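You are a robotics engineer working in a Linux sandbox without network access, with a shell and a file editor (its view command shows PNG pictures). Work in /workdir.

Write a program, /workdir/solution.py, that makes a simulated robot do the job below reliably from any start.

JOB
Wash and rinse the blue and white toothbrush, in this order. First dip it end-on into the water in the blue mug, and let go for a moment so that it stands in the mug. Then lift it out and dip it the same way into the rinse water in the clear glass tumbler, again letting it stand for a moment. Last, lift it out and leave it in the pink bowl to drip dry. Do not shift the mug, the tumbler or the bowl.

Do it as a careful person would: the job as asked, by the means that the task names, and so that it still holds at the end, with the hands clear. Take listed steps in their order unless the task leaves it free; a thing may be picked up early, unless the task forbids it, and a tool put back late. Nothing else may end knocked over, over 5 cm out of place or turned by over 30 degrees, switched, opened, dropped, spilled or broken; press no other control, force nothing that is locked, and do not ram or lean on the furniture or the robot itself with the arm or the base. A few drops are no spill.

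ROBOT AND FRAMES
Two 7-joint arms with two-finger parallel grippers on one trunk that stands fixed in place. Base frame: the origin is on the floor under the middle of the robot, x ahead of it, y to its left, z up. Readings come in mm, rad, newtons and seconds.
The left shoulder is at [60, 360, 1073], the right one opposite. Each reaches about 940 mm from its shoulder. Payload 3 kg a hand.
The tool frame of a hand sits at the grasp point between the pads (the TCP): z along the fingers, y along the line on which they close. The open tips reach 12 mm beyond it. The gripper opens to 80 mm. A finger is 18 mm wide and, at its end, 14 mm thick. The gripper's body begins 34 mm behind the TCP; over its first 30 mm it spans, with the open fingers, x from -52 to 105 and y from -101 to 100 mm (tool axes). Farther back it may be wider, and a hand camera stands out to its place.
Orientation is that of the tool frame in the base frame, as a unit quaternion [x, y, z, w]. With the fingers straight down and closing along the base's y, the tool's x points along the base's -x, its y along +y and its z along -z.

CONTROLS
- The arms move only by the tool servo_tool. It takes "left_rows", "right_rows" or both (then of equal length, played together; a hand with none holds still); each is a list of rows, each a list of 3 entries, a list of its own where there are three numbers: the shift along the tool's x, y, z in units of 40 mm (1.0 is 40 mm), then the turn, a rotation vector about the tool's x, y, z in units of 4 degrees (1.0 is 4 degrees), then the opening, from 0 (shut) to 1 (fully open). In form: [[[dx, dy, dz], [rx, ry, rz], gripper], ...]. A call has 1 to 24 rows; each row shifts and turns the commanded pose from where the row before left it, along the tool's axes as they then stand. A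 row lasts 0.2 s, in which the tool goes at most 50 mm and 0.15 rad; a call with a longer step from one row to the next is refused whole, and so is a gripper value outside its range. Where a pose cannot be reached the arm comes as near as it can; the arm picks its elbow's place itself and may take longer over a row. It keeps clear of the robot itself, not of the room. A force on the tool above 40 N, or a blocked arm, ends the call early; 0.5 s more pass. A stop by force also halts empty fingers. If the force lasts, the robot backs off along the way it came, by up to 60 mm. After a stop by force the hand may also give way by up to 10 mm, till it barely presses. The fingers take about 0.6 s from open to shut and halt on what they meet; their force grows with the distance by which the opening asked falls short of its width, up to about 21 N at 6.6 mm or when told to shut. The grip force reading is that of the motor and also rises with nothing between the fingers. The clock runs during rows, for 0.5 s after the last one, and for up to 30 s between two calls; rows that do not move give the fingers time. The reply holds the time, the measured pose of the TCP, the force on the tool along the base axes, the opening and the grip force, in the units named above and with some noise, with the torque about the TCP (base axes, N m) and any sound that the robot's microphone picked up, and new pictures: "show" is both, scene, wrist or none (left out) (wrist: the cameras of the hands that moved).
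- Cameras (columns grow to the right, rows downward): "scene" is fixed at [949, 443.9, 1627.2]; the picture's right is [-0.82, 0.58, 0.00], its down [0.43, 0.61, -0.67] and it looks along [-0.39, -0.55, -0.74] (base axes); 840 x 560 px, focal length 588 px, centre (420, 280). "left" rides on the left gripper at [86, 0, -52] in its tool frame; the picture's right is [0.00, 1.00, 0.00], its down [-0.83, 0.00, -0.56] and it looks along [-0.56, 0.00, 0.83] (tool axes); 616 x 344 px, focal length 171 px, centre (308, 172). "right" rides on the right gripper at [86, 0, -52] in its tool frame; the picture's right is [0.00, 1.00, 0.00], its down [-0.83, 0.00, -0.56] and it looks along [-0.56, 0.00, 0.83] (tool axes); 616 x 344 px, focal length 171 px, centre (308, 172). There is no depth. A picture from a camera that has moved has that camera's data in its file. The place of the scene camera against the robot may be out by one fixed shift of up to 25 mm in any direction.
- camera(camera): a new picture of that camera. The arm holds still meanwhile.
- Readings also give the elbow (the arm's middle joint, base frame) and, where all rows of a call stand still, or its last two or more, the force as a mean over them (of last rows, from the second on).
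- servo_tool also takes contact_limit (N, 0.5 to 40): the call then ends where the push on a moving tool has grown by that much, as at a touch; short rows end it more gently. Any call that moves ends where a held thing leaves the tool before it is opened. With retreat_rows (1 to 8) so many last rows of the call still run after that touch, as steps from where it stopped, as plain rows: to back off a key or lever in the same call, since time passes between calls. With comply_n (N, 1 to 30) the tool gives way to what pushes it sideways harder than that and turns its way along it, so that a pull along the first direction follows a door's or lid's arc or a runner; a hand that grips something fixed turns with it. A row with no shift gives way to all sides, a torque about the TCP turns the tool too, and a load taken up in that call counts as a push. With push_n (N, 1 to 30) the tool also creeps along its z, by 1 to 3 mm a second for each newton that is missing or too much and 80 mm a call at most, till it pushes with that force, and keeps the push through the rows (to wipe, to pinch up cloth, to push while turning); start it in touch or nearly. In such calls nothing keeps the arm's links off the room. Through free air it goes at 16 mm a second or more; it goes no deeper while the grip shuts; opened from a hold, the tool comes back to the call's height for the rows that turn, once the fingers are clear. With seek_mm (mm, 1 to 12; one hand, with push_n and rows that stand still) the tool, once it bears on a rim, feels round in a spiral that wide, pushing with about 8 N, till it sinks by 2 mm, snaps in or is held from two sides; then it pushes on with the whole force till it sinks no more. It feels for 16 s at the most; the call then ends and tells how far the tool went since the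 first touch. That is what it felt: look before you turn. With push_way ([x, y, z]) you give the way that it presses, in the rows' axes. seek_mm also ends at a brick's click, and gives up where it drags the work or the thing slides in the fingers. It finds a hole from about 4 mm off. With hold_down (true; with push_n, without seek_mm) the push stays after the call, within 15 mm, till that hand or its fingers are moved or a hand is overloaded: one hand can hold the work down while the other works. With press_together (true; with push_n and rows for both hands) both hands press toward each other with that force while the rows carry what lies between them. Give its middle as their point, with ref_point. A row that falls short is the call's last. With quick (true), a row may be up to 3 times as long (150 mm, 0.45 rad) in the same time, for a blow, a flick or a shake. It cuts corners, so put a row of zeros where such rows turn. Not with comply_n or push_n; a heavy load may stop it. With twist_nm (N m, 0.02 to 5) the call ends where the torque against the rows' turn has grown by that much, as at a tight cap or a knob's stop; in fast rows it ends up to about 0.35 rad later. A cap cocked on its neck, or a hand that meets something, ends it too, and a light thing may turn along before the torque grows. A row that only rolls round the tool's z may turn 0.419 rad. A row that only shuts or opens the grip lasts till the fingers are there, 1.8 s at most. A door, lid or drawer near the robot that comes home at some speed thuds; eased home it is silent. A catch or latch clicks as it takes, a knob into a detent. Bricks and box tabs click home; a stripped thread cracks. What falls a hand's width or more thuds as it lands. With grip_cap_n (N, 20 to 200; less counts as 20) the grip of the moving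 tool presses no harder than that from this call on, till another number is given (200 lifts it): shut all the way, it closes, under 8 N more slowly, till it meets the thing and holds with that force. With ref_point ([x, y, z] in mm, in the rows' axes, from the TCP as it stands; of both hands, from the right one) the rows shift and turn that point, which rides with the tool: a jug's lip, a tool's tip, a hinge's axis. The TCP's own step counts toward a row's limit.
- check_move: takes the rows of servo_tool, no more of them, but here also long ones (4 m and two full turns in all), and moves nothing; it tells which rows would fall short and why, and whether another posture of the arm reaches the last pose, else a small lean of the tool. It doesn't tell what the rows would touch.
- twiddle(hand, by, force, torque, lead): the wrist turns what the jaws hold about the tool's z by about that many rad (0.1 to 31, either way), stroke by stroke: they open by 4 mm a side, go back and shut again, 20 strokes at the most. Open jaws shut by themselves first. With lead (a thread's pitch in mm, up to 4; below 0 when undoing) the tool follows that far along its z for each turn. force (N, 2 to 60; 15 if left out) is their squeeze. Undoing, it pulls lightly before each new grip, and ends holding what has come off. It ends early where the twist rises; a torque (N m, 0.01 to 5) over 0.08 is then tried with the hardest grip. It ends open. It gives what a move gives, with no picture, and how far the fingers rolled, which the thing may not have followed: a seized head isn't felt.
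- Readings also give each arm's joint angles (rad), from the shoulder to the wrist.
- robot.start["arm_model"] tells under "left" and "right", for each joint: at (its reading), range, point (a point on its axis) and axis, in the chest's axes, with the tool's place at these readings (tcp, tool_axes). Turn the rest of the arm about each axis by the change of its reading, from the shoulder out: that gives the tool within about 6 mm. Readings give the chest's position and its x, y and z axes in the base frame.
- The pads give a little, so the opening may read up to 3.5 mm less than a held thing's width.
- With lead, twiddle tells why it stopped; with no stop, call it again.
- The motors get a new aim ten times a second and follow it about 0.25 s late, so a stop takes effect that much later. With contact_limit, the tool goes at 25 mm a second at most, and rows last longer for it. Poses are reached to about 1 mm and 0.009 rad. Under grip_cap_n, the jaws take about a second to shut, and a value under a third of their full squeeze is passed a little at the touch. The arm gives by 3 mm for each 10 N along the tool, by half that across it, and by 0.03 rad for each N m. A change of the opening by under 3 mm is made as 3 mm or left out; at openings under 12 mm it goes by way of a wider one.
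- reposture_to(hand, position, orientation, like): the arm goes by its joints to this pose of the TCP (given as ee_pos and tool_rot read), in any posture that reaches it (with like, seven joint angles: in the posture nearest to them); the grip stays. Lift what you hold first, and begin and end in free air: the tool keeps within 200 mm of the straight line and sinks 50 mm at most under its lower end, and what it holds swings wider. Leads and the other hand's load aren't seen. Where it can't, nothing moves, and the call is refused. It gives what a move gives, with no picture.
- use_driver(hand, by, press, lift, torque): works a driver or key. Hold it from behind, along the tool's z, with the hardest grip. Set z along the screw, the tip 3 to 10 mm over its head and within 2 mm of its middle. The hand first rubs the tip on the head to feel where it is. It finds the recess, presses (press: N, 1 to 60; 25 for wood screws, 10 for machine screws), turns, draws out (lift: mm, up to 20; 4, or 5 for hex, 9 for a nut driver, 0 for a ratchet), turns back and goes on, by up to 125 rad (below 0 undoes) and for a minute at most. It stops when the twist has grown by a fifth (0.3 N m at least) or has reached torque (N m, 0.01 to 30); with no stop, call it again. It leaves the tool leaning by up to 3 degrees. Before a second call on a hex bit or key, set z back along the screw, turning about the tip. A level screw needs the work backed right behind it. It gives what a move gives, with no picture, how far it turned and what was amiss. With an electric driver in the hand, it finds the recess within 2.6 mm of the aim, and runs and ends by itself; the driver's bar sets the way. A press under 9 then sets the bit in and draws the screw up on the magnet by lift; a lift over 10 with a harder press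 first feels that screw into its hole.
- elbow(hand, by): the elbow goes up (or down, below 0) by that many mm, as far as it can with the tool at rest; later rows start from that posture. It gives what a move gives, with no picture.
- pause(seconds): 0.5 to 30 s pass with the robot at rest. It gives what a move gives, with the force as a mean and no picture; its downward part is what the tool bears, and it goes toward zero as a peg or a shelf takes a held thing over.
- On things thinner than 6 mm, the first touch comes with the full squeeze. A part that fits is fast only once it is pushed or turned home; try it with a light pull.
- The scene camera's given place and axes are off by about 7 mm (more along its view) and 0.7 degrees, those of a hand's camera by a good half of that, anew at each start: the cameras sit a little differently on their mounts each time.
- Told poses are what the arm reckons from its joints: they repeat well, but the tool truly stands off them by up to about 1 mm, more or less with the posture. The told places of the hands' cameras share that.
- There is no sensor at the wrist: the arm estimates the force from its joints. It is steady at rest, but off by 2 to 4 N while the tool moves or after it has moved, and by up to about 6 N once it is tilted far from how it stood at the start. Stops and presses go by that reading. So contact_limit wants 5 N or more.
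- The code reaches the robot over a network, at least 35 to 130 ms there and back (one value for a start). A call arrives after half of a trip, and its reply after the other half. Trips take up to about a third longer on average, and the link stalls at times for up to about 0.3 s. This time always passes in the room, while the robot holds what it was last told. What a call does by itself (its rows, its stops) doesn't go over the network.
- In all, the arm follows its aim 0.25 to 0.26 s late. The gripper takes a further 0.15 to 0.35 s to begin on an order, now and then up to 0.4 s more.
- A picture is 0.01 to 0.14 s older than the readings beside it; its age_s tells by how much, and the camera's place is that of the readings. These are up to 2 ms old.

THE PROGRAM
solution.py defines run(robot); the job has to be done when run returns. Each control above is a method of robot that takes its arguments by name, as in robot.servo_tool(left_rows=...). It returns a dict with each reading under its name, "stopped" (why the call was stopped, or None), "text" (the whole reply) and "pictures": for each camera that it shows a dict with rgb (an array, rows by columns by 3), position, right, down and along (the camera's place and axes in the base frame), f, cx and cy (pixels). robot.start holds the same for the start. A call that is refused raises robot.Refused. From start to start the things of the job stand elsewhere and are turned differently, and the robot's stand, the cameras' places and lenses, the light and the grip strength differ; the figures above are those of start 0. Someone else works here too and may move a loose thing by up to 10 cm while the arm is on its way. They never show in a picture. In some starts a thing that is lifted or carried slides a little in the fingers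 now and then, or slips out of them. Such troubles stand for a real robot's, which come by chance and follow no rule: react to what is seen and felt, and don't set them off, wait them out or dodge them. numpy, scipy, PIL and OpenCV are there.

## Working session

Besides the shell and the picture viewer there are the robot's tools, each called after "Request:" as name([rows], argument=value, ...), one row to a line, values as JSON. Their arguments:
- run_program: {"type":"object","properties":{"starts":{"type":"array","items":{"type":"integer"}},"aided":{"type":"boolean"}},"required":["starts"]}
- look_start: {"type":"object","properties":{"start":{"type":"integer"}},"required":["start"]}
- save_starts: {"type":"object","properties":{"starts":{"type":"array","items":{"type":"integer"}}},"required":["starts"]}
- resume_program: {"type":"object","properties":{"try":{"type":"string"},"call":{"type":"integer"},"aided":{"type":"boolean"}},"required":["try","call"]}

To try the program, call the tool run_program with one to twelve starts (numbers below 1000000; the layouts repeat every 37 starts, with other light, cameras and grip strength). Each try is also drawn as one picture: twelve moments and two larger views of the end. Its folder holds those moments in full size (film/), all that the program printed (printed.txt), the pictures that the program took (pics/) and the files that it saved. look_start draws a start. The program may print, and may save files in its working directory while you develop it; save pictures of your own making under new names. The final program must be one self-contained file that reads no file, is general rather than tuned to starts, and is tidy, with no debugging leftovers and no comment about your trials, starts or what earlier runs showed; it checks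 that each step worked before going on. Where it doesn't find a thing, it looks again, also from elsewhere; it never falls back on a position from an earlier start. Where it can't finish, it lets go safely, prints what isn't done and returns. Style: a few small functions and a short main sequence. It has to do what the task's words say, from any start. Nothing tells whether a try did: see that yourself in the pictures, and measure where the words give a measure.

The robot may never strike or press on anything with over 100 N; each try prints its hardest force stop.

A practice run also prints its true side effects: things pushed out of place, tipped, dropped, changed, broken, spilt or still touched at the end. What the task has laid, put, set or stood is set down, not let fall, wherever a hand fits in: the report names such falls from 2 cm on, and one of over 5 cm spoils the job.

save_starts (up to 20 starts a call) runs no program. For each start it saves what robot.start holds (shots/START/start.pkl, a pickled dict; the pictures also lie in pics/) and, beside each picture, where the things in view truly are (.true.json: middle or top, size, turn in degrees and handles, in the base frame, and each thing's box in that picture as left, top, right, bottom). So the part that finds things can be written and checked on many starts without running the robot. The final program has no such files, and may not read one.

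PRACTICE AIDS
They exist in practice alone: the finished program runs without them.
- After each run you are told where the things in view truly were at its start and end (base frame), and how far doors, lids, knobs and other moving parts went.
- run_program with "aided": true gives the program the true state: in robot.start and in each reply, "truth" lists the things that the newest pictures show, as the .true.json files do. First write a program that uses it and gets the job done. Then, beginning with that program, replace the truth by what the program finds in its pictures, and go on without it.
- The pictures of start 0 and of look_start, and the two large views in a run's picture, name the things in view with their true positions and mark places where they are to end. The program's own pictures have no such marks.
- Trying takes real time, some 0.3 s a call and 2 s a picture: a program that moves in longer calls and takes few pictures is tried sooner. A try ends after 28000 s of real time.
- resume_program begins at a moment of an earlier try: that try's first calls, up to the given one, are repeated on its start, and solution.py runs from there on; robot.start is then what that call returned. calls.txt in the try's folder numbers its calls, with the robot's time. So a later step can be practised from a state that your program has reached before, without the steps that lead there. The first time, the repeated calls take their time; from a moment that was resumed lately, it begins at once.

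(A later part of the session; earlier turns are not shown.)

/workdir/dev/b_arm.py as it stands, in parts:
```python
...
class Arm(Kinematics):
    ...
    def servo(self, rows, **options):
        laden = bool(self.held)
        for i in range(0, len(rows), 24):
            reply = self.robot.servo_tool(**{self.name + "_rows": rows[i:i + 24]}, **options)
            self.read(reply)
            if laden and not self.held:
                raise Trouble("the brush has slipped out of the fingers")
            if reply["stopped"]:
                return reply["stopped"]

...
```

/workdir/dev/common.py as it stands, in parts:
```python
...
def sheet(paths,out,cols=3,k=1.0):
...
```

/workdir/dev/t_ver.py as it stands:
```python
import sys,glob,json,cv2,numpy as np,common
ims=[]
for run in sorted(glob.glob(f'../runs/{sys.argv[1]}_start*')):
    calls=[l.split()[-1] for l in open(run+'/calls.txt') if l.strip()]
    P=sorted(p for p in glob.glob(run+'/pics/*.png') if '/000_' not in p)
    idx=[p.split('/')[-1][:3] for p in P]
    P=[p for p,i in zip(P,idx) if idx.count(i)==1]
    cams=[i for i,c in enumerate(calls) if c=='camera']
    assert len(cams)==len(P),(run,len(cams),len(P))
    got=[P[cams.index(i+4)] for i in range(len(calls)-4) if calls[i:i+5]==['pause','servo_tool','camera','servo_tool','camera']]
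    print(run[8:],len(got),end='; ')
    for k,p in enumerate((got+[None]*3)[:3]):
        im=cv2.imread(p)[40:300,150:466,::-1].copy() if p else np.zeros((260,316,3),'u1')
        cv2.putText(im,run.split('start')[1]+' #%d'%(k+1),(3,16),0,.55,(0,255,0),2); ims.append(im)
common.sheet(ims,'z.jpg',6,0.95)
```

Request:
run_program(starts=[1048,1049,1050,1051,1052,1053,1054,1055,1056])

```text
start 1048: the program ran to its end; ended at 236 s after 98 calls; force stops 0; side effects: none; picture: runs/026_start1048/film.png
truly, at the start (base frame, mm): toothbrush middle [628.0, -32.0, 758.0], turned -60.0 degrees; mug middle [634.0, 187.0, 797.0], turned 92.0 degrees; tumbler middle [850.0, 220.0, 796.0], turned -69.0 degrees; pink bowl middle [835.0, -180.0, 899.0], turned 90.0 degrees; book middle [850.0, -212.0, 842.0], turned 114.0 degrees; spray bottle trigger middle [857.0, 400.0, 975.0], turned to -0.0 degrees (shut 0.0, open 20.0); book middle [850.0, -216.0, 805.0], turned 111.0 degrees; book middle [850.0, -220.0, 768.0], turned 108.0 degrees
truly, at the end (base frame, mm): toothbrush middle [795.0, -179.0, 922.0], turned -1.0 degrees; mug middle [635.0, 187.0, 797.0], turned 91.0 degrees; tumbler middle [851.0, 220.0, 796.0], turned -70.0 degrees; pink bowl middle [835.0, -180.0, 899.0], turned 90.0 degrees
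truly, parts that move: spray bottle trigger turns from 0 (shut) to 20 (open) degrees: -0 at the start, -0 to -0 on the way, -0 at the end; dial scale pan slides from -2 (shut) to 20 (open) mm: -0 at the start, -0 to -0 on the way, -0 at the end
The brush stands in the mug.
The brush stands in the tumbler.
The brush stands in the pink bowl.

start 1049: the program ran to its end; ended at 228 s after 95 calls; force stops 0; side effects: none; picture: runs/026_start1049/film.png
truly, at the start (base frame, mm): toothbrush middle [599.0, 113.0, 758.0], turned -60.0 degrees; mug middle [814.0, 134.0, 797.0], turned 26.0 degrees; tumbler middle [749.0, 274.0, 796.0], turned -13.0 degrees; pink bowl middle [835.0, -230.0, 899.0], turned 90.0 degrees; spray bottle trigger middle [857.0, 349.0, 975.0], turned to -0.0 degrees (shut 0.0, open 20.0); spray bottle middle [870.0, 315.0, 885.0], turned -70.0 degrees
truly, at the end (base frame, mm): toothbrush middle [796.0, -224.0, 922.0], turned -18.0 degrees; mug middle [815.0, 134.0, 797.0], turned 26.0 degrees; tumbler middle [749.0, 274.0, 796.0], turned -13.0 degrees; pink bowl middle [835.0, -230.0, 899.0], turned 90.0 degrees
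truly, parts that move: spray bottle trigger turns from 0 (shut) to 20 (open) degrees: -0 at the start, -0 to -0 on the way, -0 at the end; dial scale pan slides from -2 (shut) to 20 (open) mm: -0 at the start, -0 to -0 on the way, -0 at the end
The brush stands in the mug.
The brush stands in the tumbler.
The brush stands in the pink bowl.

start 1050: the program ran to its end; ended at 250 s after 106 calls; force stops 0; side effects: none; picture: runs/026_start1050/film.png
truly, at the start (base frame, mm): toothbrush middle [667.0, -39.0, 758.0], turned -161.0 degrees; mug middle [873.0, 89.0, 797.0], turned -89.0 degrees; tumbler middle [691.0, 237.0, 796.0], turned -104.0 degrees; pink bowl middle [835.0, -230.0, 899.0], turned 90.0 degrees
truly, at the end (base frame, mm): toothbrush middle [795.0, -227.0, 923.0], turned -17.0 degrees; mug middle [873.0, 89.0, 797.0], turned -91.0 degrees; tumbler middle [691.0, 237.0, 796.0], turned -104.0 degrees; pink bowl middle [835.0, -230.0, 899.0], turned 90.0 degrees
truly, parts that move: spray bottle trigger turns from 0 (shut) to 20 (open) degrees: -0 at the start, -0 to -0 on the way, -0 at the end; dial scale pan slides from -2 (shut) to 20 (open) mm: -0 at the start, -0 to -0 on the way, -0 at the end
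On the way to the mug: the brush has moved.
The brush stands in the mug.
The brush stands in the tumbler.
The brush stands in the pink bowl.

start 1051: the program ran to its end; ended at 224 s after 95 calls; force stops 0; side effects: none; picture: runs/026_start1051/film.png
truly, at the start (base frame, mm): toothbrush middle [588.0, 26.0, 758.0], turned -96.0 degrees; mug middle [680.0, 189.0, 797.0], turned -73.0 degrees; tumbler middle [775.0, 57.0, 796.0], turned -97.0 degrees; pink bowl middle [835.0, -230.0, 899.0], turned 90.0 degrees; spray bottle trigger middle [857.0, 349.0, 975.0], turned to -0.0 degrees (shut 0.0, open 20.0)
truly, at the end (base frame, mm): toothbrush middle [813.0, -196.0, 921.0], turned -61.0 degrees; mug middle [680.0, 189.0, 797.0], turned -73.0 degrees; tumbler middle [775.0, 57.0, 796.0], turned -97.0 degrees; pink bowl middle [835.0, -230.0, 899.0], turned 90.0 degrees
truly, parts that move: spray bottle trigger turns from 0 (shut) to 20 (open) degrees: -0 at the start, -0 to -0 on the way, -0 at the end
The brush stands in the mug.
The brush stands in the tumbler.
The brush stands in the pink bowl.

start 1052: the program ran to its end; ended at 224 s after 95 calls; force stops 0; side effects: none; picture: runs/026_start1052/film.png
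truly, at the start (base frame, mm): toothbrush middle [589.0, -119.0, 758.0], turned -62.0 degrees; mug middle [819.0, 94.0, 797.0], turned 79.0 degrees; tumbler middle [620.0, 121.0, 796.0], turned -43.0 degrees; pink bowl middle [835.0, -230.0, 899.0], turned 90.0 degrees; spray bottle trigger middle [857.0, 349.0, 975.0], turned to -0.0 degrees (shut 0.0, open 20.0)
truly, at the end (base frame, mm): toothbrush middle [797.0, -217.0, 923.0], turned -18.0 degrees; mug middle [820.0, 93.0, 797.0], turned 78.0 degrees; tumbler middle [620.0, 121.0, 796.0], turned -43.0 degrees; pink bowl middle [835.0, -230.0, 899.0], turned 90.0 degrees
truly, parts that move: spray bottle trigger turns from 0 (shut) to 20 (open) degrees: -0 at the start, -0 to -0 on the way, -0 at the end; dial scale pan slides from -2 (shut) to 20 (open) mm: -0 at the start, -0 to -0 on the way, -0 at the end
The brush stands in the mug.
The brush stands in the tumbler.
The brush stands in the pink bowl.

start 1053: the program ran to its end; ended at 487 s after 200 calls; force stops 0; side effects: none; picture: runs/026_start1053/film.png
truly, at the start (base frame, mm): toothbrush middle [659.0, 4.0, 758.0], turned 163.0 degrees; mug middle [839.0, 18.0, 797.0], turned 149.0 degrees; tumbler middle [745.0, 263.0, 796.0], turned -173.0 degrees; pink bowl middle [835.0, -230.0, 899.0], turned 90.0 degrees; spray bottle trigger middle [857.0, 350.0, 975.0], turned to -0.0 degrees (shut 0.0, open 20.0)
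truly, at the end (base frame, mm): toothbrush middle [795.0, -220.0, 921.0], turned -22.0 degrees; mug middle [839.0, 18.0, 797.0], turned 149.0 degrees; tumbler middle [745.0, 263.0, 796.0], turned -173.0 degrees; pink bowl middle [835.0, -230.0, 899.0], turned 90.0 degrees
truly, parts that move: spray bottle trigger turns from 0 (shut) to 20 (open) degrees: -0 at the start, -0 to -0 on the way, -0 at the end; dial scale pan slides from -2 (shut) to 20 (open) mm: -0 at the start, -0 to -0 on the way, -0 at the end
On the way to the mug: the brush has slipped out of the fingers.
On the way to the mug: the brush has slipped out of the fingers.
On the way to the mug: the brush has moved.
On the way to the mug: the brush has slipped out of the fingers.
The brush stands in the mug.
The brush stands in the tumbler.
The brush stands in the pink bowl.

start 1054: the program ran to its end; ended at 254 s after 112 calls; force stops 0; side effects: none; picture: runs/026_start1054/film.png
truly, at the start (base frame, mm): toothbrush middle [654.0, 98.0, 758.0], turned -91.0 degrees; mug middle [640.0, -119.0, 797.0], turned -93.0 degrees; tumbler middle [769.0, 128.0, 796.0], turned 102.0 degrees; pink bowl middle [835.0, -230.0, 899.0], turned 90.0 degrees
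truly, at the end (base frame, mm): toothbrush middle [815.0, -195.0, 922.0], turned -61.0 degrees; mug middle [638.0, -119.0, 797.0], turned -95.0 degrees; tumbler middle [769.0, 128.0, 796.0], turned 102.0 degrees; pink bowl middle [835.0, -230.0, 899.0], turned 90.0 degrees
truly, parts that move: spray bottle trigger turns from 0 (shut) to 20 (open) degrees: -0 at the start, -0 to -0 on the way, -0 at the end
On the way to the mug: the fingers have missed the brush.
The brush stands in the mug.
The brush stands in the tumbler.
The brush stands in the pink bowl.

start 1055: the program ran to its end; ended at 242 s after 99 calls; force stops 0; side effects: none; picture: runs/026_start1055/film.png
truly, at the start (base frame, mm): toothbrush middle [615.0, -124.0, 758.0], turned -126.0 degrees; mug middle [841.0, 60.0, 797.0], turned 125.0 degrees; tumbler middle [670.0, 280.0, 796.0], turned -16.0 degrees; pink bowl middle [835.0, -180.0, 899.0], turned 90.0 degrees; spray bottle trigger middle [857.0, 400.0, 975.0], turned to -0.0 degrees (shut 0.0, open 20.0)
truly, at the end (base frame, mm): toothbrush middle [797.0, -186.0, 922.0], turned 0.0 degrees; mug middle [841.0, 60.0, 797.0], turned 125.0 degrees; tumbler middle [670.0, 280.0, 796.0], turned -16.0 degrees; pink bowl middle [835.0, -180.0, 899.0], turned 90.0 degrees
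truly, parts that move: spray bottle trigger turns from 0 (shut) to 20 (open) degrees: -0 at the start, -0 to -0 on the way, -0 at the end; dial scale pan slides from -2 (shut) to 20 (open) mm: -0 at the start, -0 to -0 on the way, -0 at the end
The brush stands in the mug.
The brush stands in the tumbler.
The brush stands in the pink bowl.

start 1056: the program ran to its end; ended at 241 s after 97 calls; force stops 0; side effects: none; picture: runs/026_start1056/film.png
truly, at the start (base frame, mm): toothbrush middle [611.0, -45.0, 758.0], turned 85.0 degrees; mug middle [756.0, 69.0, 797.0], turned -95.0 degrees; tumbler middle [746.0, 271.0, 796.0], turned -98.0 degrees; pink bowl middle [835.0, -180.0, 899.0], turned 90.0 degrees; book middle [850.0, -212.0, 842.0], turned 114.0 degrees; spray bottle trigger middle [857.0, 400.0, 975.0], turned to -0.0 degrees (shut 0.0, open 20.0); book middle [850.0, -216.0, 805.0], turned 111.0 degrees
truly, at the end (base frame, mm): toothbrush middle [797.0, -171.0, 922.0], turned -5.0 degrees; mug middle [756.0, 69.0, 797.0], turned -95.0 degrees; tumbler middle [746.0, 271.0, 796.0], turned -97.0 degrees; pink bowl middle [835.0, -180.0, 899.0], turned 90.0 degrees
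truly, parts that move: spray bottle trigger turns from 0 (shut) to 20 (open) degrees: -0 at the start, -0 to -0 on the way, -0 at the end; dial scale pan slides from -2 (shut) to 20 (open) mm: -0 at the start, -0 to -0 on the way, -0 at the end
The brush stands in the mug.
The brush stands in the tumbler.
The brush stands in the pink bowl.
```

```bash
cd /workdir/dev; sed -n 13,150p ../runs/026_start1053/calls.txt | sed 's/servo_tool/s/; s/ s / /' | tr '\n' ';'; python - <<'E'
import glob,common
P=sorted(p for p in glob.glob('../runs/026_start1053/pics/*.png'))
idx=[p.split('/')[-1][:3] for p in P]
P=[p for p,i in zip(P,idx) if idx.count(i)==1]
print(len(P)); common.sheet(P[:40],'z2.jpg',5,0.62)
E
```

```text
13 58.2 s;14 61.9 s;15 62.0 camera;16 63.9 s;17 63.9 camera;18 67.7 s;19 67.8 camera;20 71.6 s;21 71.7 camera;22 76.1 s;23 77.5 s;24 79.1 s;25 82.2 s;26 87.7 s;27 89.7 s;28 93.8 s;29 93.9 camera;30 95.7 s;31 95.8 camera;32 99.2 s;33 99.5 camera;34 102.7 s;35 102.8 camera;36 105.1 s;37 106.9 s;38 108.5 s;39 110.5 s;40 115.5 s;41 119.8 s;42 121.9 pause;43 122.0 camera;44 122.1 camera;45 129.4 s;46 134.9 s;47 135.0 camera;48 136.8 s;49 136.9 camera;50 140.6 s;51 140.7 camera;52 144.4 s;53 144.5 camera;54 148.8 s;55 150.2 s;56 151.8 s;57 153.2 s;58 159.5 s;59 160.7 s;60 164.2 s;61 165.8 s;62 167.5 s;63 169.7 s;64 171.3 s;65 172.9 s;66 175.2 s;67 177.0 s;68 178.6 s;69 180.6 s;70 182.3 s;71 183.9 s;72 217.7 s;73 221.7 s;74 221.8 camera;75 223.6 s;76 223.7 camera;77 227.2 s;78 227.3 camera;79 229.2 s;80 231.0 s;81 233.1 pause;82 233.2 camera;83 233.3 camera;84 238.6 s;85 238.7 camera;86 240.6 s;87 240.6 camera;88 244.3 s;89 244.4 camera;90 248.0 s;91 248.1 camera;92 252.0 s;93 253.4 s;94 255.2 s;95 258.4 s;96 264.0 s;97 266.0 s;98 270.1 s;99 270.2 camera;100 272.0 s;101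 272.1 camera;102 276.1 s;103 276.2 camera;104 279.4 s;105 279.5 camera;106 282.0 s;107 283.6 s;108 285.2 s;109 287.2 s;110 292.2 s;111 296.2 s;112 298.3 pause;113 298.4 camera;114 298.5 camera;115 306.8 s;116 312.1 s;117 312.2 camera;118 314.0 s;119 314.1 camera;120 317.9 s;121 318.0 camera;122 321.6 s;123 321.7 camera;124 325.6 s;125 327.0 s;126 328.6 s;127 331.8 s;128 335.2 s;129 337.2 s;130 341.4 s;131 341.5 camera;132 343.3 s;133 343.4 camera;134 346.8 s;135 346.9 camera;136 350.0 s;137 350.1 camera;138 352.7 s;139 354.3 s;140 355.9 s;141 357.9 s;142 362.8 s;143 369.7 s;144 372.1 s;145 372.2 camera;146 374.0 s;147 379.2 s;148 380.9 s;149 383.6 pause;150 385.9 s;54
```

View /workdir/dev/z2.jpg

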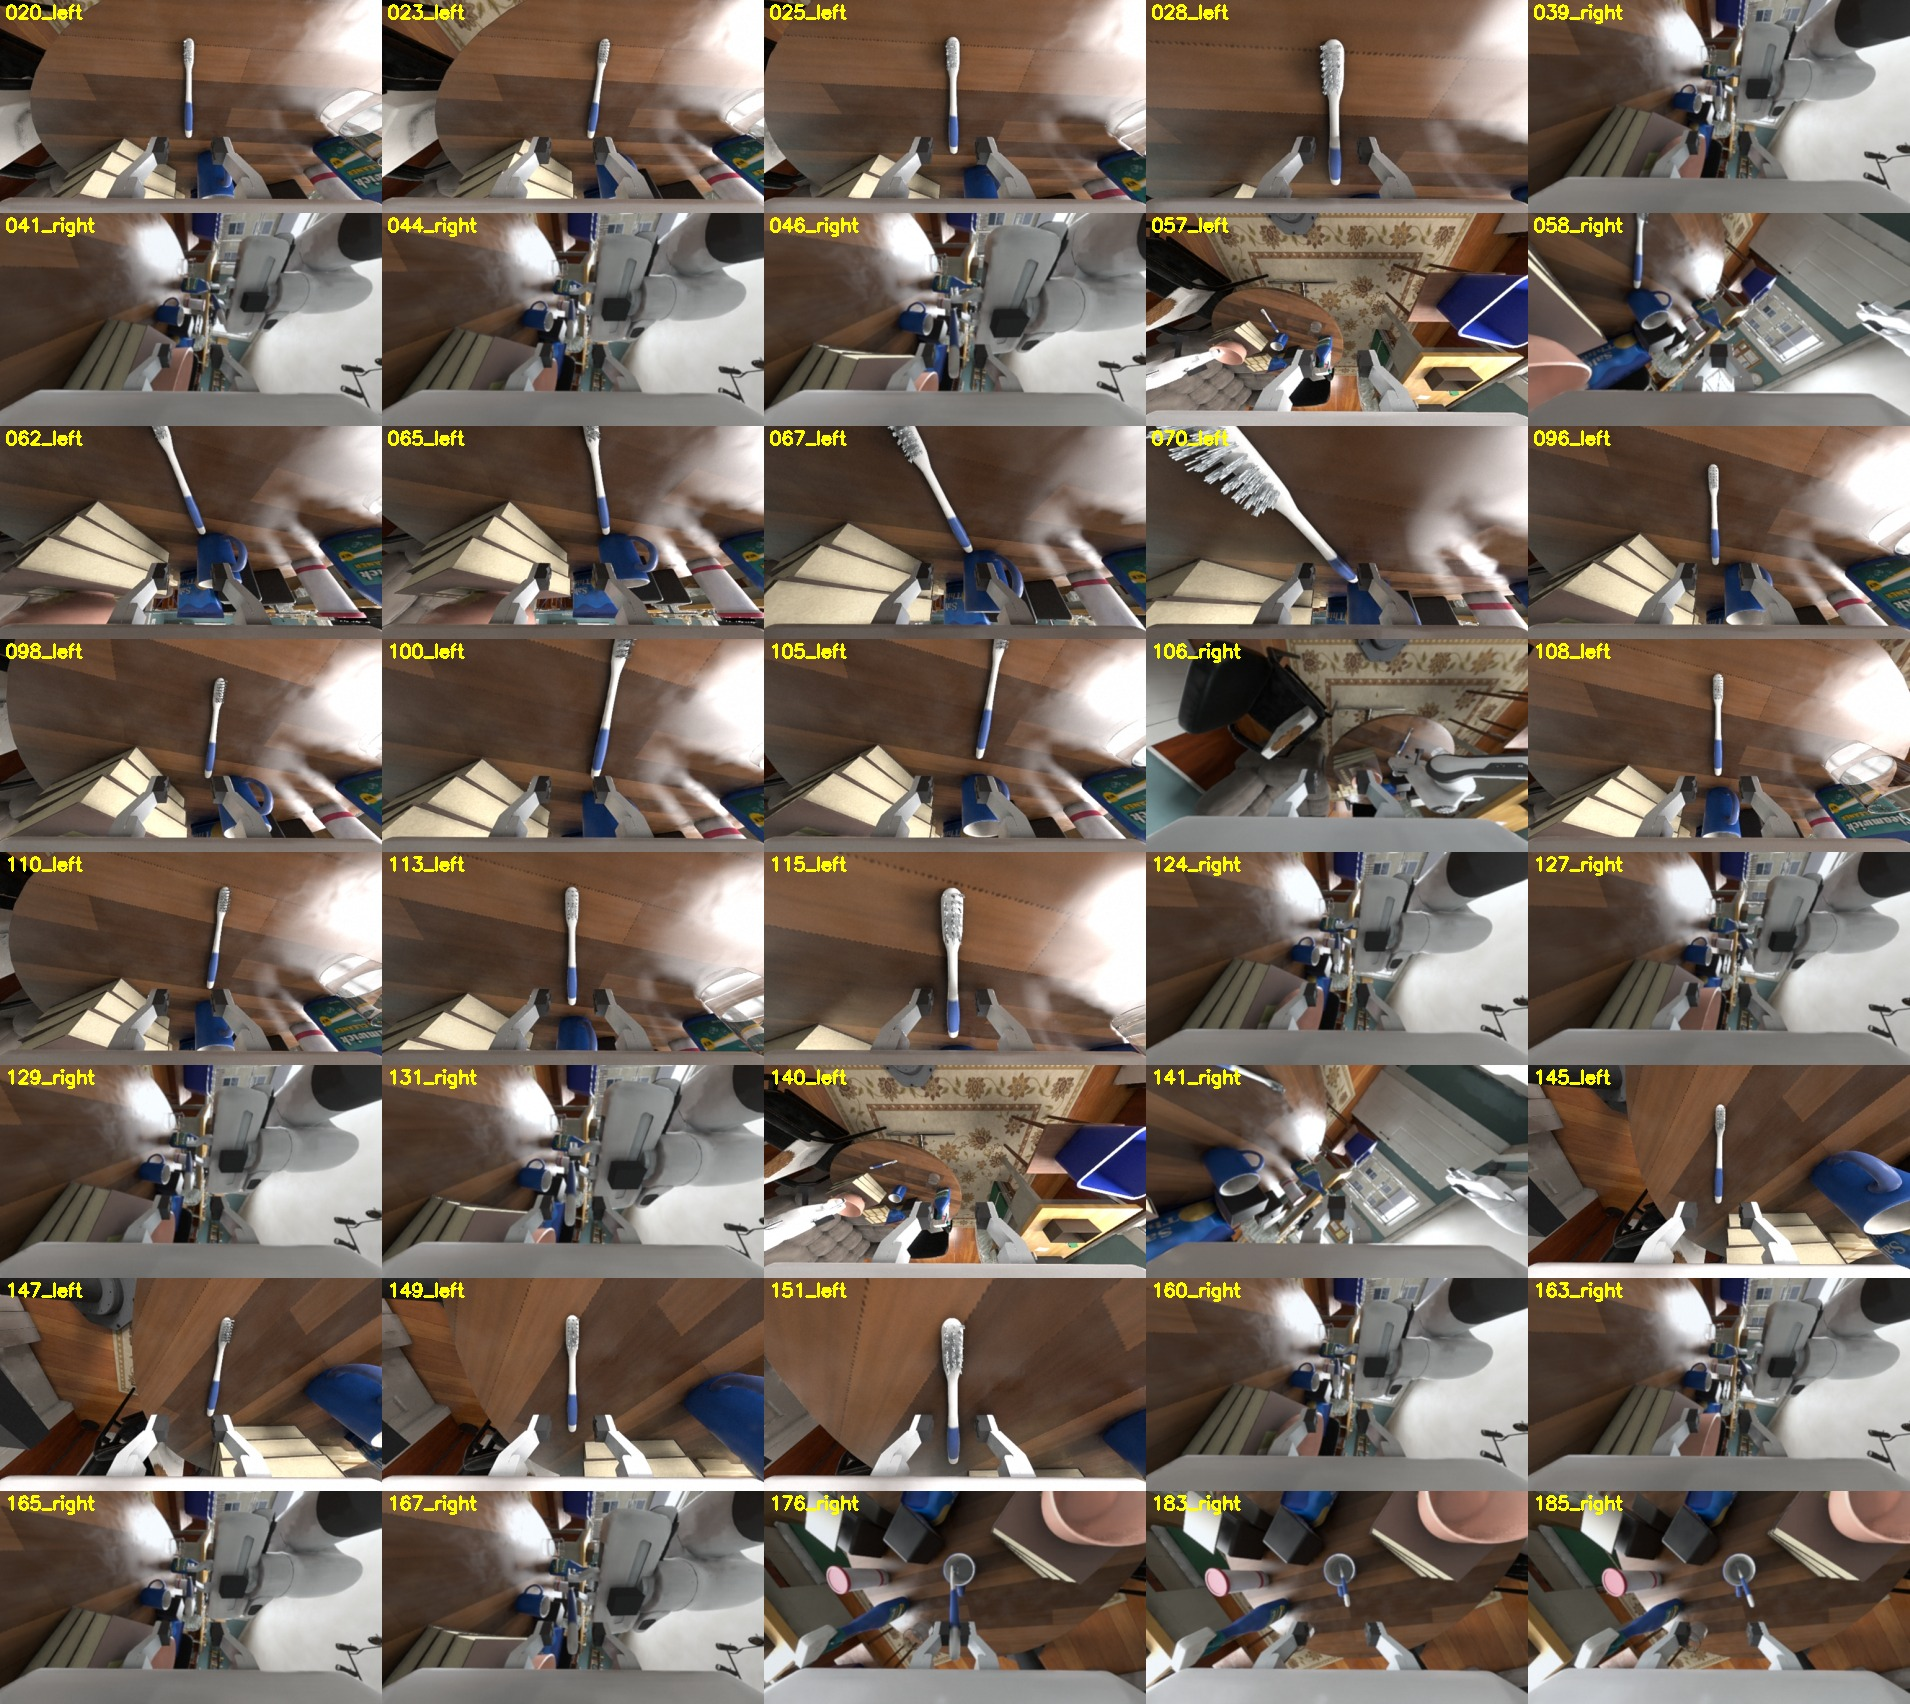

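Request:
run_program(starts=[1057,1058,1059,1060,1061,1062,1063,1064,1065])

```text
start 1057: the program ran to its end; ended at 234 s after 105 calls; force stops 0; side effects: none; picture: runs/027_start1057/film.png
truly, at the start (base frame, mm): toothbrush middle [709.0, 117.0, 758.0], turned 90.0 degrees; mug middle [835.0, -19.0, 797.0], turned 34.0 degrees; tumbler middle [800.0, 110.0, 796.0], turned 90.0 degrees; pink bowl middle [835.0, -280.0, 899.0], turned 90.0 degrees; spray bottle trigger middle [857.0, 299.0, 975.0], turned to -0.0 degrees (shut 0.0, open 20.0); book middle [850.0, -312.0, 842.0], turned 114.0 degrees
truly, at the end (base frame, mm): toothbrush middle [813.0, -246.0, 921.0], turned -63.0 degrees; mug middle [835.0, -19.0, 797.0], turned 33.0 degrees; tumbler middle [800.0, 110.0, 796.0], turned 90.0 degrees; pink bowl middle [835.0, -280.0, 899.0], turned 90.0 degrees
truly, parts that move: spray bottle trigger turns from 0 (shut) to 20 (open) degrees: -0 at the start, -0 to -0 on the way, -0 at the end; dial scale pan slides from -2 (shut) to 20 (open) mm: -0 at the start, -0 to -0 on the way, -0 at the end
On the way to the mug: the brush has moved.
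The brush stands in the mug.
The brush stands in the tumbler.
The brush stands in the pink bowl.

start 1058: the program ran to its end; ended at 241 s after 97 calls; force stops 0; side effects: none; picture: runs/027_start1058/film.png
truly, at the start (base frame, mm): toothbrush middle [618.0, -148.0, 758.0], turned 83.0 degrees; mug middle [765.0, 13.0, 797.0], turned -89.0 degrees; tumbler middle [705.0, 151.0, 796.0], turned 146.0 degrees; pink bowl middle [835.0, -280.0, 899.0], turned 90.0 degrees; spray bottle trigger middle [857.0, 300.0, 975.0], turned to -0.0 degrees (shut 0.0, open 20.0)
truly, at the end (base frame, mm): toothbrush middle [800.0, -259.0, 921.0], turned -40.0 degrees; mug middle [765.0, 13.0, 797.0], turned -89.0 degrees; tumbler middle [705.0, 151.0, 796.0], turned 146.0 degrees; pink bowl middle [835.0, -280.0, 899.0], turned 90.0 degrees
truly, parts that move: spray bottle trigger turns from 0 (shut) to 20 (open) degrees: -0 at the start, -0 to -0 on the way, -0 at the end; dial scale pan slides from -2 (shut) to 20 (open) mm: -0 at the start, -0 to -0 on the way, -0 at the end
The brush stands in the mug.
The brush stands in the tumbler.
The brush stands in the pink bowl.

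start 1059: the program ran to its end; ended at 232 s after 96 calls; force stops 0; side effects: none; picture: runs/027_start1059/film.png
truly, at the start (base frame, mm): toothbrush middle [621.0, 17.0, 758.0], turned 110.0 degrees; mug middle [796.0, 129.0, 797.0], turned -151.0 degrees; tumbler middle [702.0, 256.0, 796.0], turned -17.0 degrees; pink bowl middle [835.0, -230.0, 899.0], turned 90.0 degrees; spray bottle trigger middle [857.0, 349.0, 975.0], turned to -0.0 degrees (shut 0.0, open 20.0); spray bottle middle [870.0, 315.0, 885.0], turned -70.0 degrees; book middle [850.0, -262.0, 842.0], turned 114.0 degrees
truly, at the end (base frame, mm): toothbrush middle [798.0, -218.0, 922.0], turned -21.0 degrees; mug middle [796.0, 129.0, 797.0], turned -151.0 degrees; tumbler middle [702.0, 256.0, 796.0], turned -17.0 degrees; pink bowl middle [835.0, -230.0, 899.0], turned 90.0 degrees
truly, parts that move: spray bottle trigger turns from 0 (shut) to 20 (open) degrees: -0 at the start, -0 to -0 on the way, -0 at the end; dial scale pan slides from -2 (shut) to 20 (open) mm: -0 at the start, -0 to -0 on the way, -0 at the end
The brush stands in the mug.
The brush stands in the tumbler.
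The brush stands in the pink bowl.

start 1060: the program ran to its end; ended at 222 s after 95 calls; force stops 0; side effects: none; picture: runs/027_start1060/film.png
truly, at the start (base frame, mm): toothbrush middle [774.0, -113.0, 758.0], turned -112.0 degrees; mug middle [673.0, 145.0, 797.0], turned 101.0 degrees; tumbler middle [375.0, 53.0, 796.0], turned -161.0 degrees; pink bowl middle [930.0, 135.0, 899.0], turned 180.0 degrees; spray bottle trigger middle [351.0, 157.0, 975.0], turned to -0.0 degrees (shut 0.0, open 20.0); lid middle [385.0, 315.0, 891.0], turned -160.0 degrees; dial scale pan middle [464.0, 445.0, 888.0], slid to -0.0 (shut -2.0, open 20.0); spray bottle middle [385.0, 170.0, 885.0], turned 20.0 degrees; wipes canister middle [385.0, 315.0, 821.0], turned -160.0 degrees
truly, at the end (base frame, mm): toothbrush middle [895.0, 118.0, 921.0], turned 19.0 degrees; mug middle [674.0, 145.0, 797.0], turned 101.0 degrees; tumbler middle [375.0, 53.0, 796.0], turned -161.0 degrees; pink bowl middle [930.0, 135.0, 899.0], turned 180.0 degrees; spray bottle trigger middle [351.0, 157.0, 975.0], turned to -0.0 degrees (shut 0.0, open 20.0); lid middle [385.0, 315.0, 891.0], turned -160.0 degrees; dial scale pan middle [464.0, 445.0, 888.0], slid to -0.0 (shut -2.0, open 20.0)
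truly, parts that move: spray bottle trigger turns from 0 (shut) to 20 (open) degrees: -0 at the start, -0 to -0 on the way, -0 at the end; dial scale pan slides from -2 (shut) to 20 (open) mm: -0 at the start, -0 to -0 on the way, -0 at the end
The brush stands in the mug.
The brush stands in the tumbler.
The brush stands in the pink bowl.

start 1061: the program ran to its end; ended at 225 s after 96 calls; force stops 0; side effects: none; picture: runs/027_start1061/film.png
truly, at the start (base frame, mm): toothbrush middle [610.0, -137.0, 758.0], turned 77.0 degrees; mug middle [845.0, 123.0, 797.0], turned -81.0 degrees; tumbler middle [686.0, 166.0, 796.0], turned -77.0 degrees; pink bowl middle [835.0, -230.0, 899.0], turned 90.0 degrees; spray bottle trigger middle [857.0, 350.0, 975.0], turned to -0.0 degrees (shut 0.0, open 20.0)
truly, at the end (base frame, mm): toothbrush middle [801.0, -212.0, 922.0], turned -22.0 degrees; mug middle [845.0, 123.0, 797.0], turned -81.0 degrees; tumbler middle [686.0, 166.0, 796.0], turned -77.0 degrees; pink bowl middle [835.0, -230.0, 899.0], turned 90.0 degrees
truly, parts that move: spray bottle trigger turns from 0 (shut) to 20 (open) degrees: -0 at the start, -0 to -0 on the way, -0 at the end; dial scale pan slides from -2 (shut) to 20 (open) mm: -0 at the start, -0 to -0 on the way, -0 at the end
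The brush stands in the mug.
The brush stands in the tumbler.
The brush stands in the pink bowl.

start 1062: the program ran to its end; ended at 256 s after 112 calls; force stops 0; side effects: none; picture: runs/027_start1062/film.png
truly, at the start (base frame, mm): toothbrush middle [582.0, 73.0, 758.0], turned 90.0 degrees; mug middle [638.0, -183.0, 797.0], turned -79.0 degrees; tumbler middle [677.0, 116.0, 796.0], turned 59.0 degrees; pink bowl middle [835.0, -280.0, 899.0], turned 90.0 degrees; spray bottle trigger middle [857.0, 299.0, 975.0], turned to -0.0 degrees (shut 0.0, open 20.0)
truly, at the end (base frame, mm): toothbrush middle [813.0, -246.0, 921.0], turned -62.0 degrees; mug middle [638.0, -183.0, 797.0], turned -79.0 degrees; tumbler middle [677.0, 116.0, 796.0], turned 59.0 degrees; pink bowl middle [835.0, -280.0, 899.0], turned 90.0 degrees
truly, parts that move: spray bottle trigger turns from 0 (shut) to 20 (open) degrees: -0 at the start, -0 to -0 on the way, -0 at the end
The brush stands in the mug.
The brush stands in the tumbler.
The brush stands in the pink bowl.

start 1063: the program ran to its end; ended at 271 s after 115 calls; force stops 1, the hardest at 40 N; side effects: none; picture: runs/027_start1063/film.png
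truly, at the start (base frame, mm): toothbrush middle [618.0, 2.0, 758.0], turned -106.0 degrees; mug middle [726.0, 17.0, 797.0], turned -175.0 degrees; tumbler middle [864.0, 183.0, 796.0], turned 48.0 degrees; pink bowl middle [835.0, -180.0, 899.0], turned 90.0 degrees; spray bottle trigger middle [857.0, 399.0, 975.0], turned to -0.0 degrees (shut 0.0, open 20.0)
truly, at the end (base frame, mm): toothbrush middle [795.0, -177.0, 922.0], turned -1.0 degrees; mug middle [726.0, 17.0, 797.0], turned -175.0 degrees; tumbler middle [864.0, 183.0, 796.0], turned 48.0 degrees; pink bowl middle [835.0, -180.0, 899.0], turned 90.0 degrees
truly, parts that move: spray bottle trigger turns from 0 (shut) to 20 (open) degrees: -0 at the start, -0 to -0 on the way, -0 at the end; dial scale pan slides from -2 (shut) to 20 (open) mm: -0 at the start, -0 to -0 on the way, -0 at the end
On the way to the mug: the fingers have missed the brush.
The brush stands in the mug.
The brush stands in the tumbler.
The brush stands in the pink bowl.

start 1064: the program ran to its end; ended at 241 s after 105 calls; force stops 0; side effects: none; picture: runs/027_start1064/film.png
truly, at the start (base frame, mm): toothbrush middle [671.0, 271.0, 758.0], turned 47.0 degrees; mug middle [833.0, 55.0, 797.0], turned 107.0 degrees; tumbler middle [696.0, 83.0, 796.0], turned -63.0 degrees; pink bowl middle [835.0, -180.0, 899.0], turned 90.0 degrees; spray bottle trigger middle [857.0, 400.0, 975.0], turned to -0.0 degrees (shut 0.0, open 20.0); spray bottle middle [870.0, 365.0, 885.0], turned -70.0 degrees
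truly, at the end (base frame, mm): toothbrush middle [800.0, -158.0, 921.0], turned -40.0 degrees; mug middle [833.0, 56.0, 797.0], turned 106.0 degrees; tumbler middle [696.0, 83.0, 796.0], turned -63.0 degrees; pink bowl middle [835.0, -180.0, 899.0], turned 90.0 degrees
truly, parts that move: spray bottle trigger turns from 0 (shut) to 20 (open) degrees: -0 at the start, -0 to -0 on the way, -0 at the end; dial scale pan slides from -2 (shut) to 20 (open) mm: -0 at the start, -0 to -0 on the way, -0 at the end
The brush stands in the mug.
The brush stands in the tumbler.
The brush stands in the pink bowl.

start 1065: the program ran to its end; ended at 224 s after 96 calls; force stops 0; side effects: none; picture: runs/027_start1065/film.png
truly, at the start (base frame, mm): toothbrush middle [678.0, -1.0, 758.0], turned 122.0 degrees; mug middle [849.0, 25.0, 797.0], turned -30.0 degrees; tumbler middle [637.0, 192.0, 796.0], turned -105.0 degrees; pink bowl middle [835.0, -230.0, 899.0], turned 90.0 degrees; spray bottle trigger middle [857.0, 350.0, 975.0], turned to -0.0 degrees (shut 0.0, open 20.0); spray bottle middle [870.0, 315.0, 885.0], turned -70.0 degrees; book middle [850.0, -262.0, 842.0], turned 114.0 degrees
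truly, at the end (base frame, mm): toothbrush middle [801.0, -213.0, 922.0], turned -21.0 degrees; mug middle [849.0, 25.0, 797.0], turned -30.0 degrees; tumbler middle [637.0, 192.0, 796.0], turned -105.0 degrees; pink bowl middle [835.0, -230.0, 899.0], turned 90.0 degrees
truly, parts that move: spray bottle trigger turns from 0 (shut) to 20 (open) degrees: -0 at the start, -0 to -0 on the way, -0 at the end
The brush stands in the mug.
The brush stands in the tumbler.
The brush stands in the pink bowl.
```

```bash
cd /workdir/dev; cmp ../solution.py ../runs/027_start1065/solution.py && echo same; for b in 025 026 027; do python t_ver.py $b; echo; cp z.jpg ver$b.jpg; done; sed -n 12,50p ../runs/027_start1063/calls.txt | tr '\n' ';'; python - <<'E'
import glob,common
P=sorted(p for p in glob.glob('../runs/027_start1063/pics/*.png'))
idx=[p.split('/')[-1][:3] for p in P]
P=[p for p,i in zip(P,idx) if idx.count(i)==1][:12]
common.sheet(P,'z2.jpg',3,0.9)
E
```

```text
same
025_start1039 3; 025_start1040 3; 025_start1041 3; 025_start1042 3; 025_start1043 3; 025_start1044 3; 025_start1045 3; 025_start1046 3; 025_start1047 3; 
026_start1048 3; 026_start1049 3; 026_start1050 3; 026_start1051 3; 026_start1052 3; 026_start1053 3; 026_start1054 3; 026_start1055 3; 026_start1056 3; 
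027_start1057 3; 027_start1058 3; 027_start1059 3; 027_start1060 3; 027_start1061 3; 027_start1062 3; 027_start1063 3; 027_start1064 3; 027_start1065 3; 
12 24.1 s servo_tool;13 57.6 s servo_tool;14 61.6 s servo_tool;15 61.7 s camera;16 63.5 s servo_tool;17 63.6 s camera;18 67.2 s servo_tool;19 67.3 s camera;20 70.7 s servo_tool;21 70.8 s camera;22 75.1 s servo_tool;23 76.3 s servo_tool;24 77.9 s servo_tool;25 80.1 s servo_tool;26 82.2 s pause;27 82.3 s camera;28 82.4 s camera;29 90.2 s servo_tool;30 95.6 s servo_tool;31 95.7 s camera;32 97.5 s servo_tool;33 97.6 s camera;34 101.2 s servo_tool;35 101.3 s camera;36 104.9 s servo_tool;37 105.0 s camera;38 109.2 s servo_tool;39 110.7 s servo_tool;40 112.5 s servo_tool;41 115.7 s servo_tool;42 122.3 s servo_tool;43 124.5 s servo_tool;44 126.6 s servo_tool;45 132.1 s servo_tool;46 134.5 s servo_tool;47 134.7 s camera;48 136.5 s servo_tool;49 136.6 s camera;50 140.1 s servo_tool;
```

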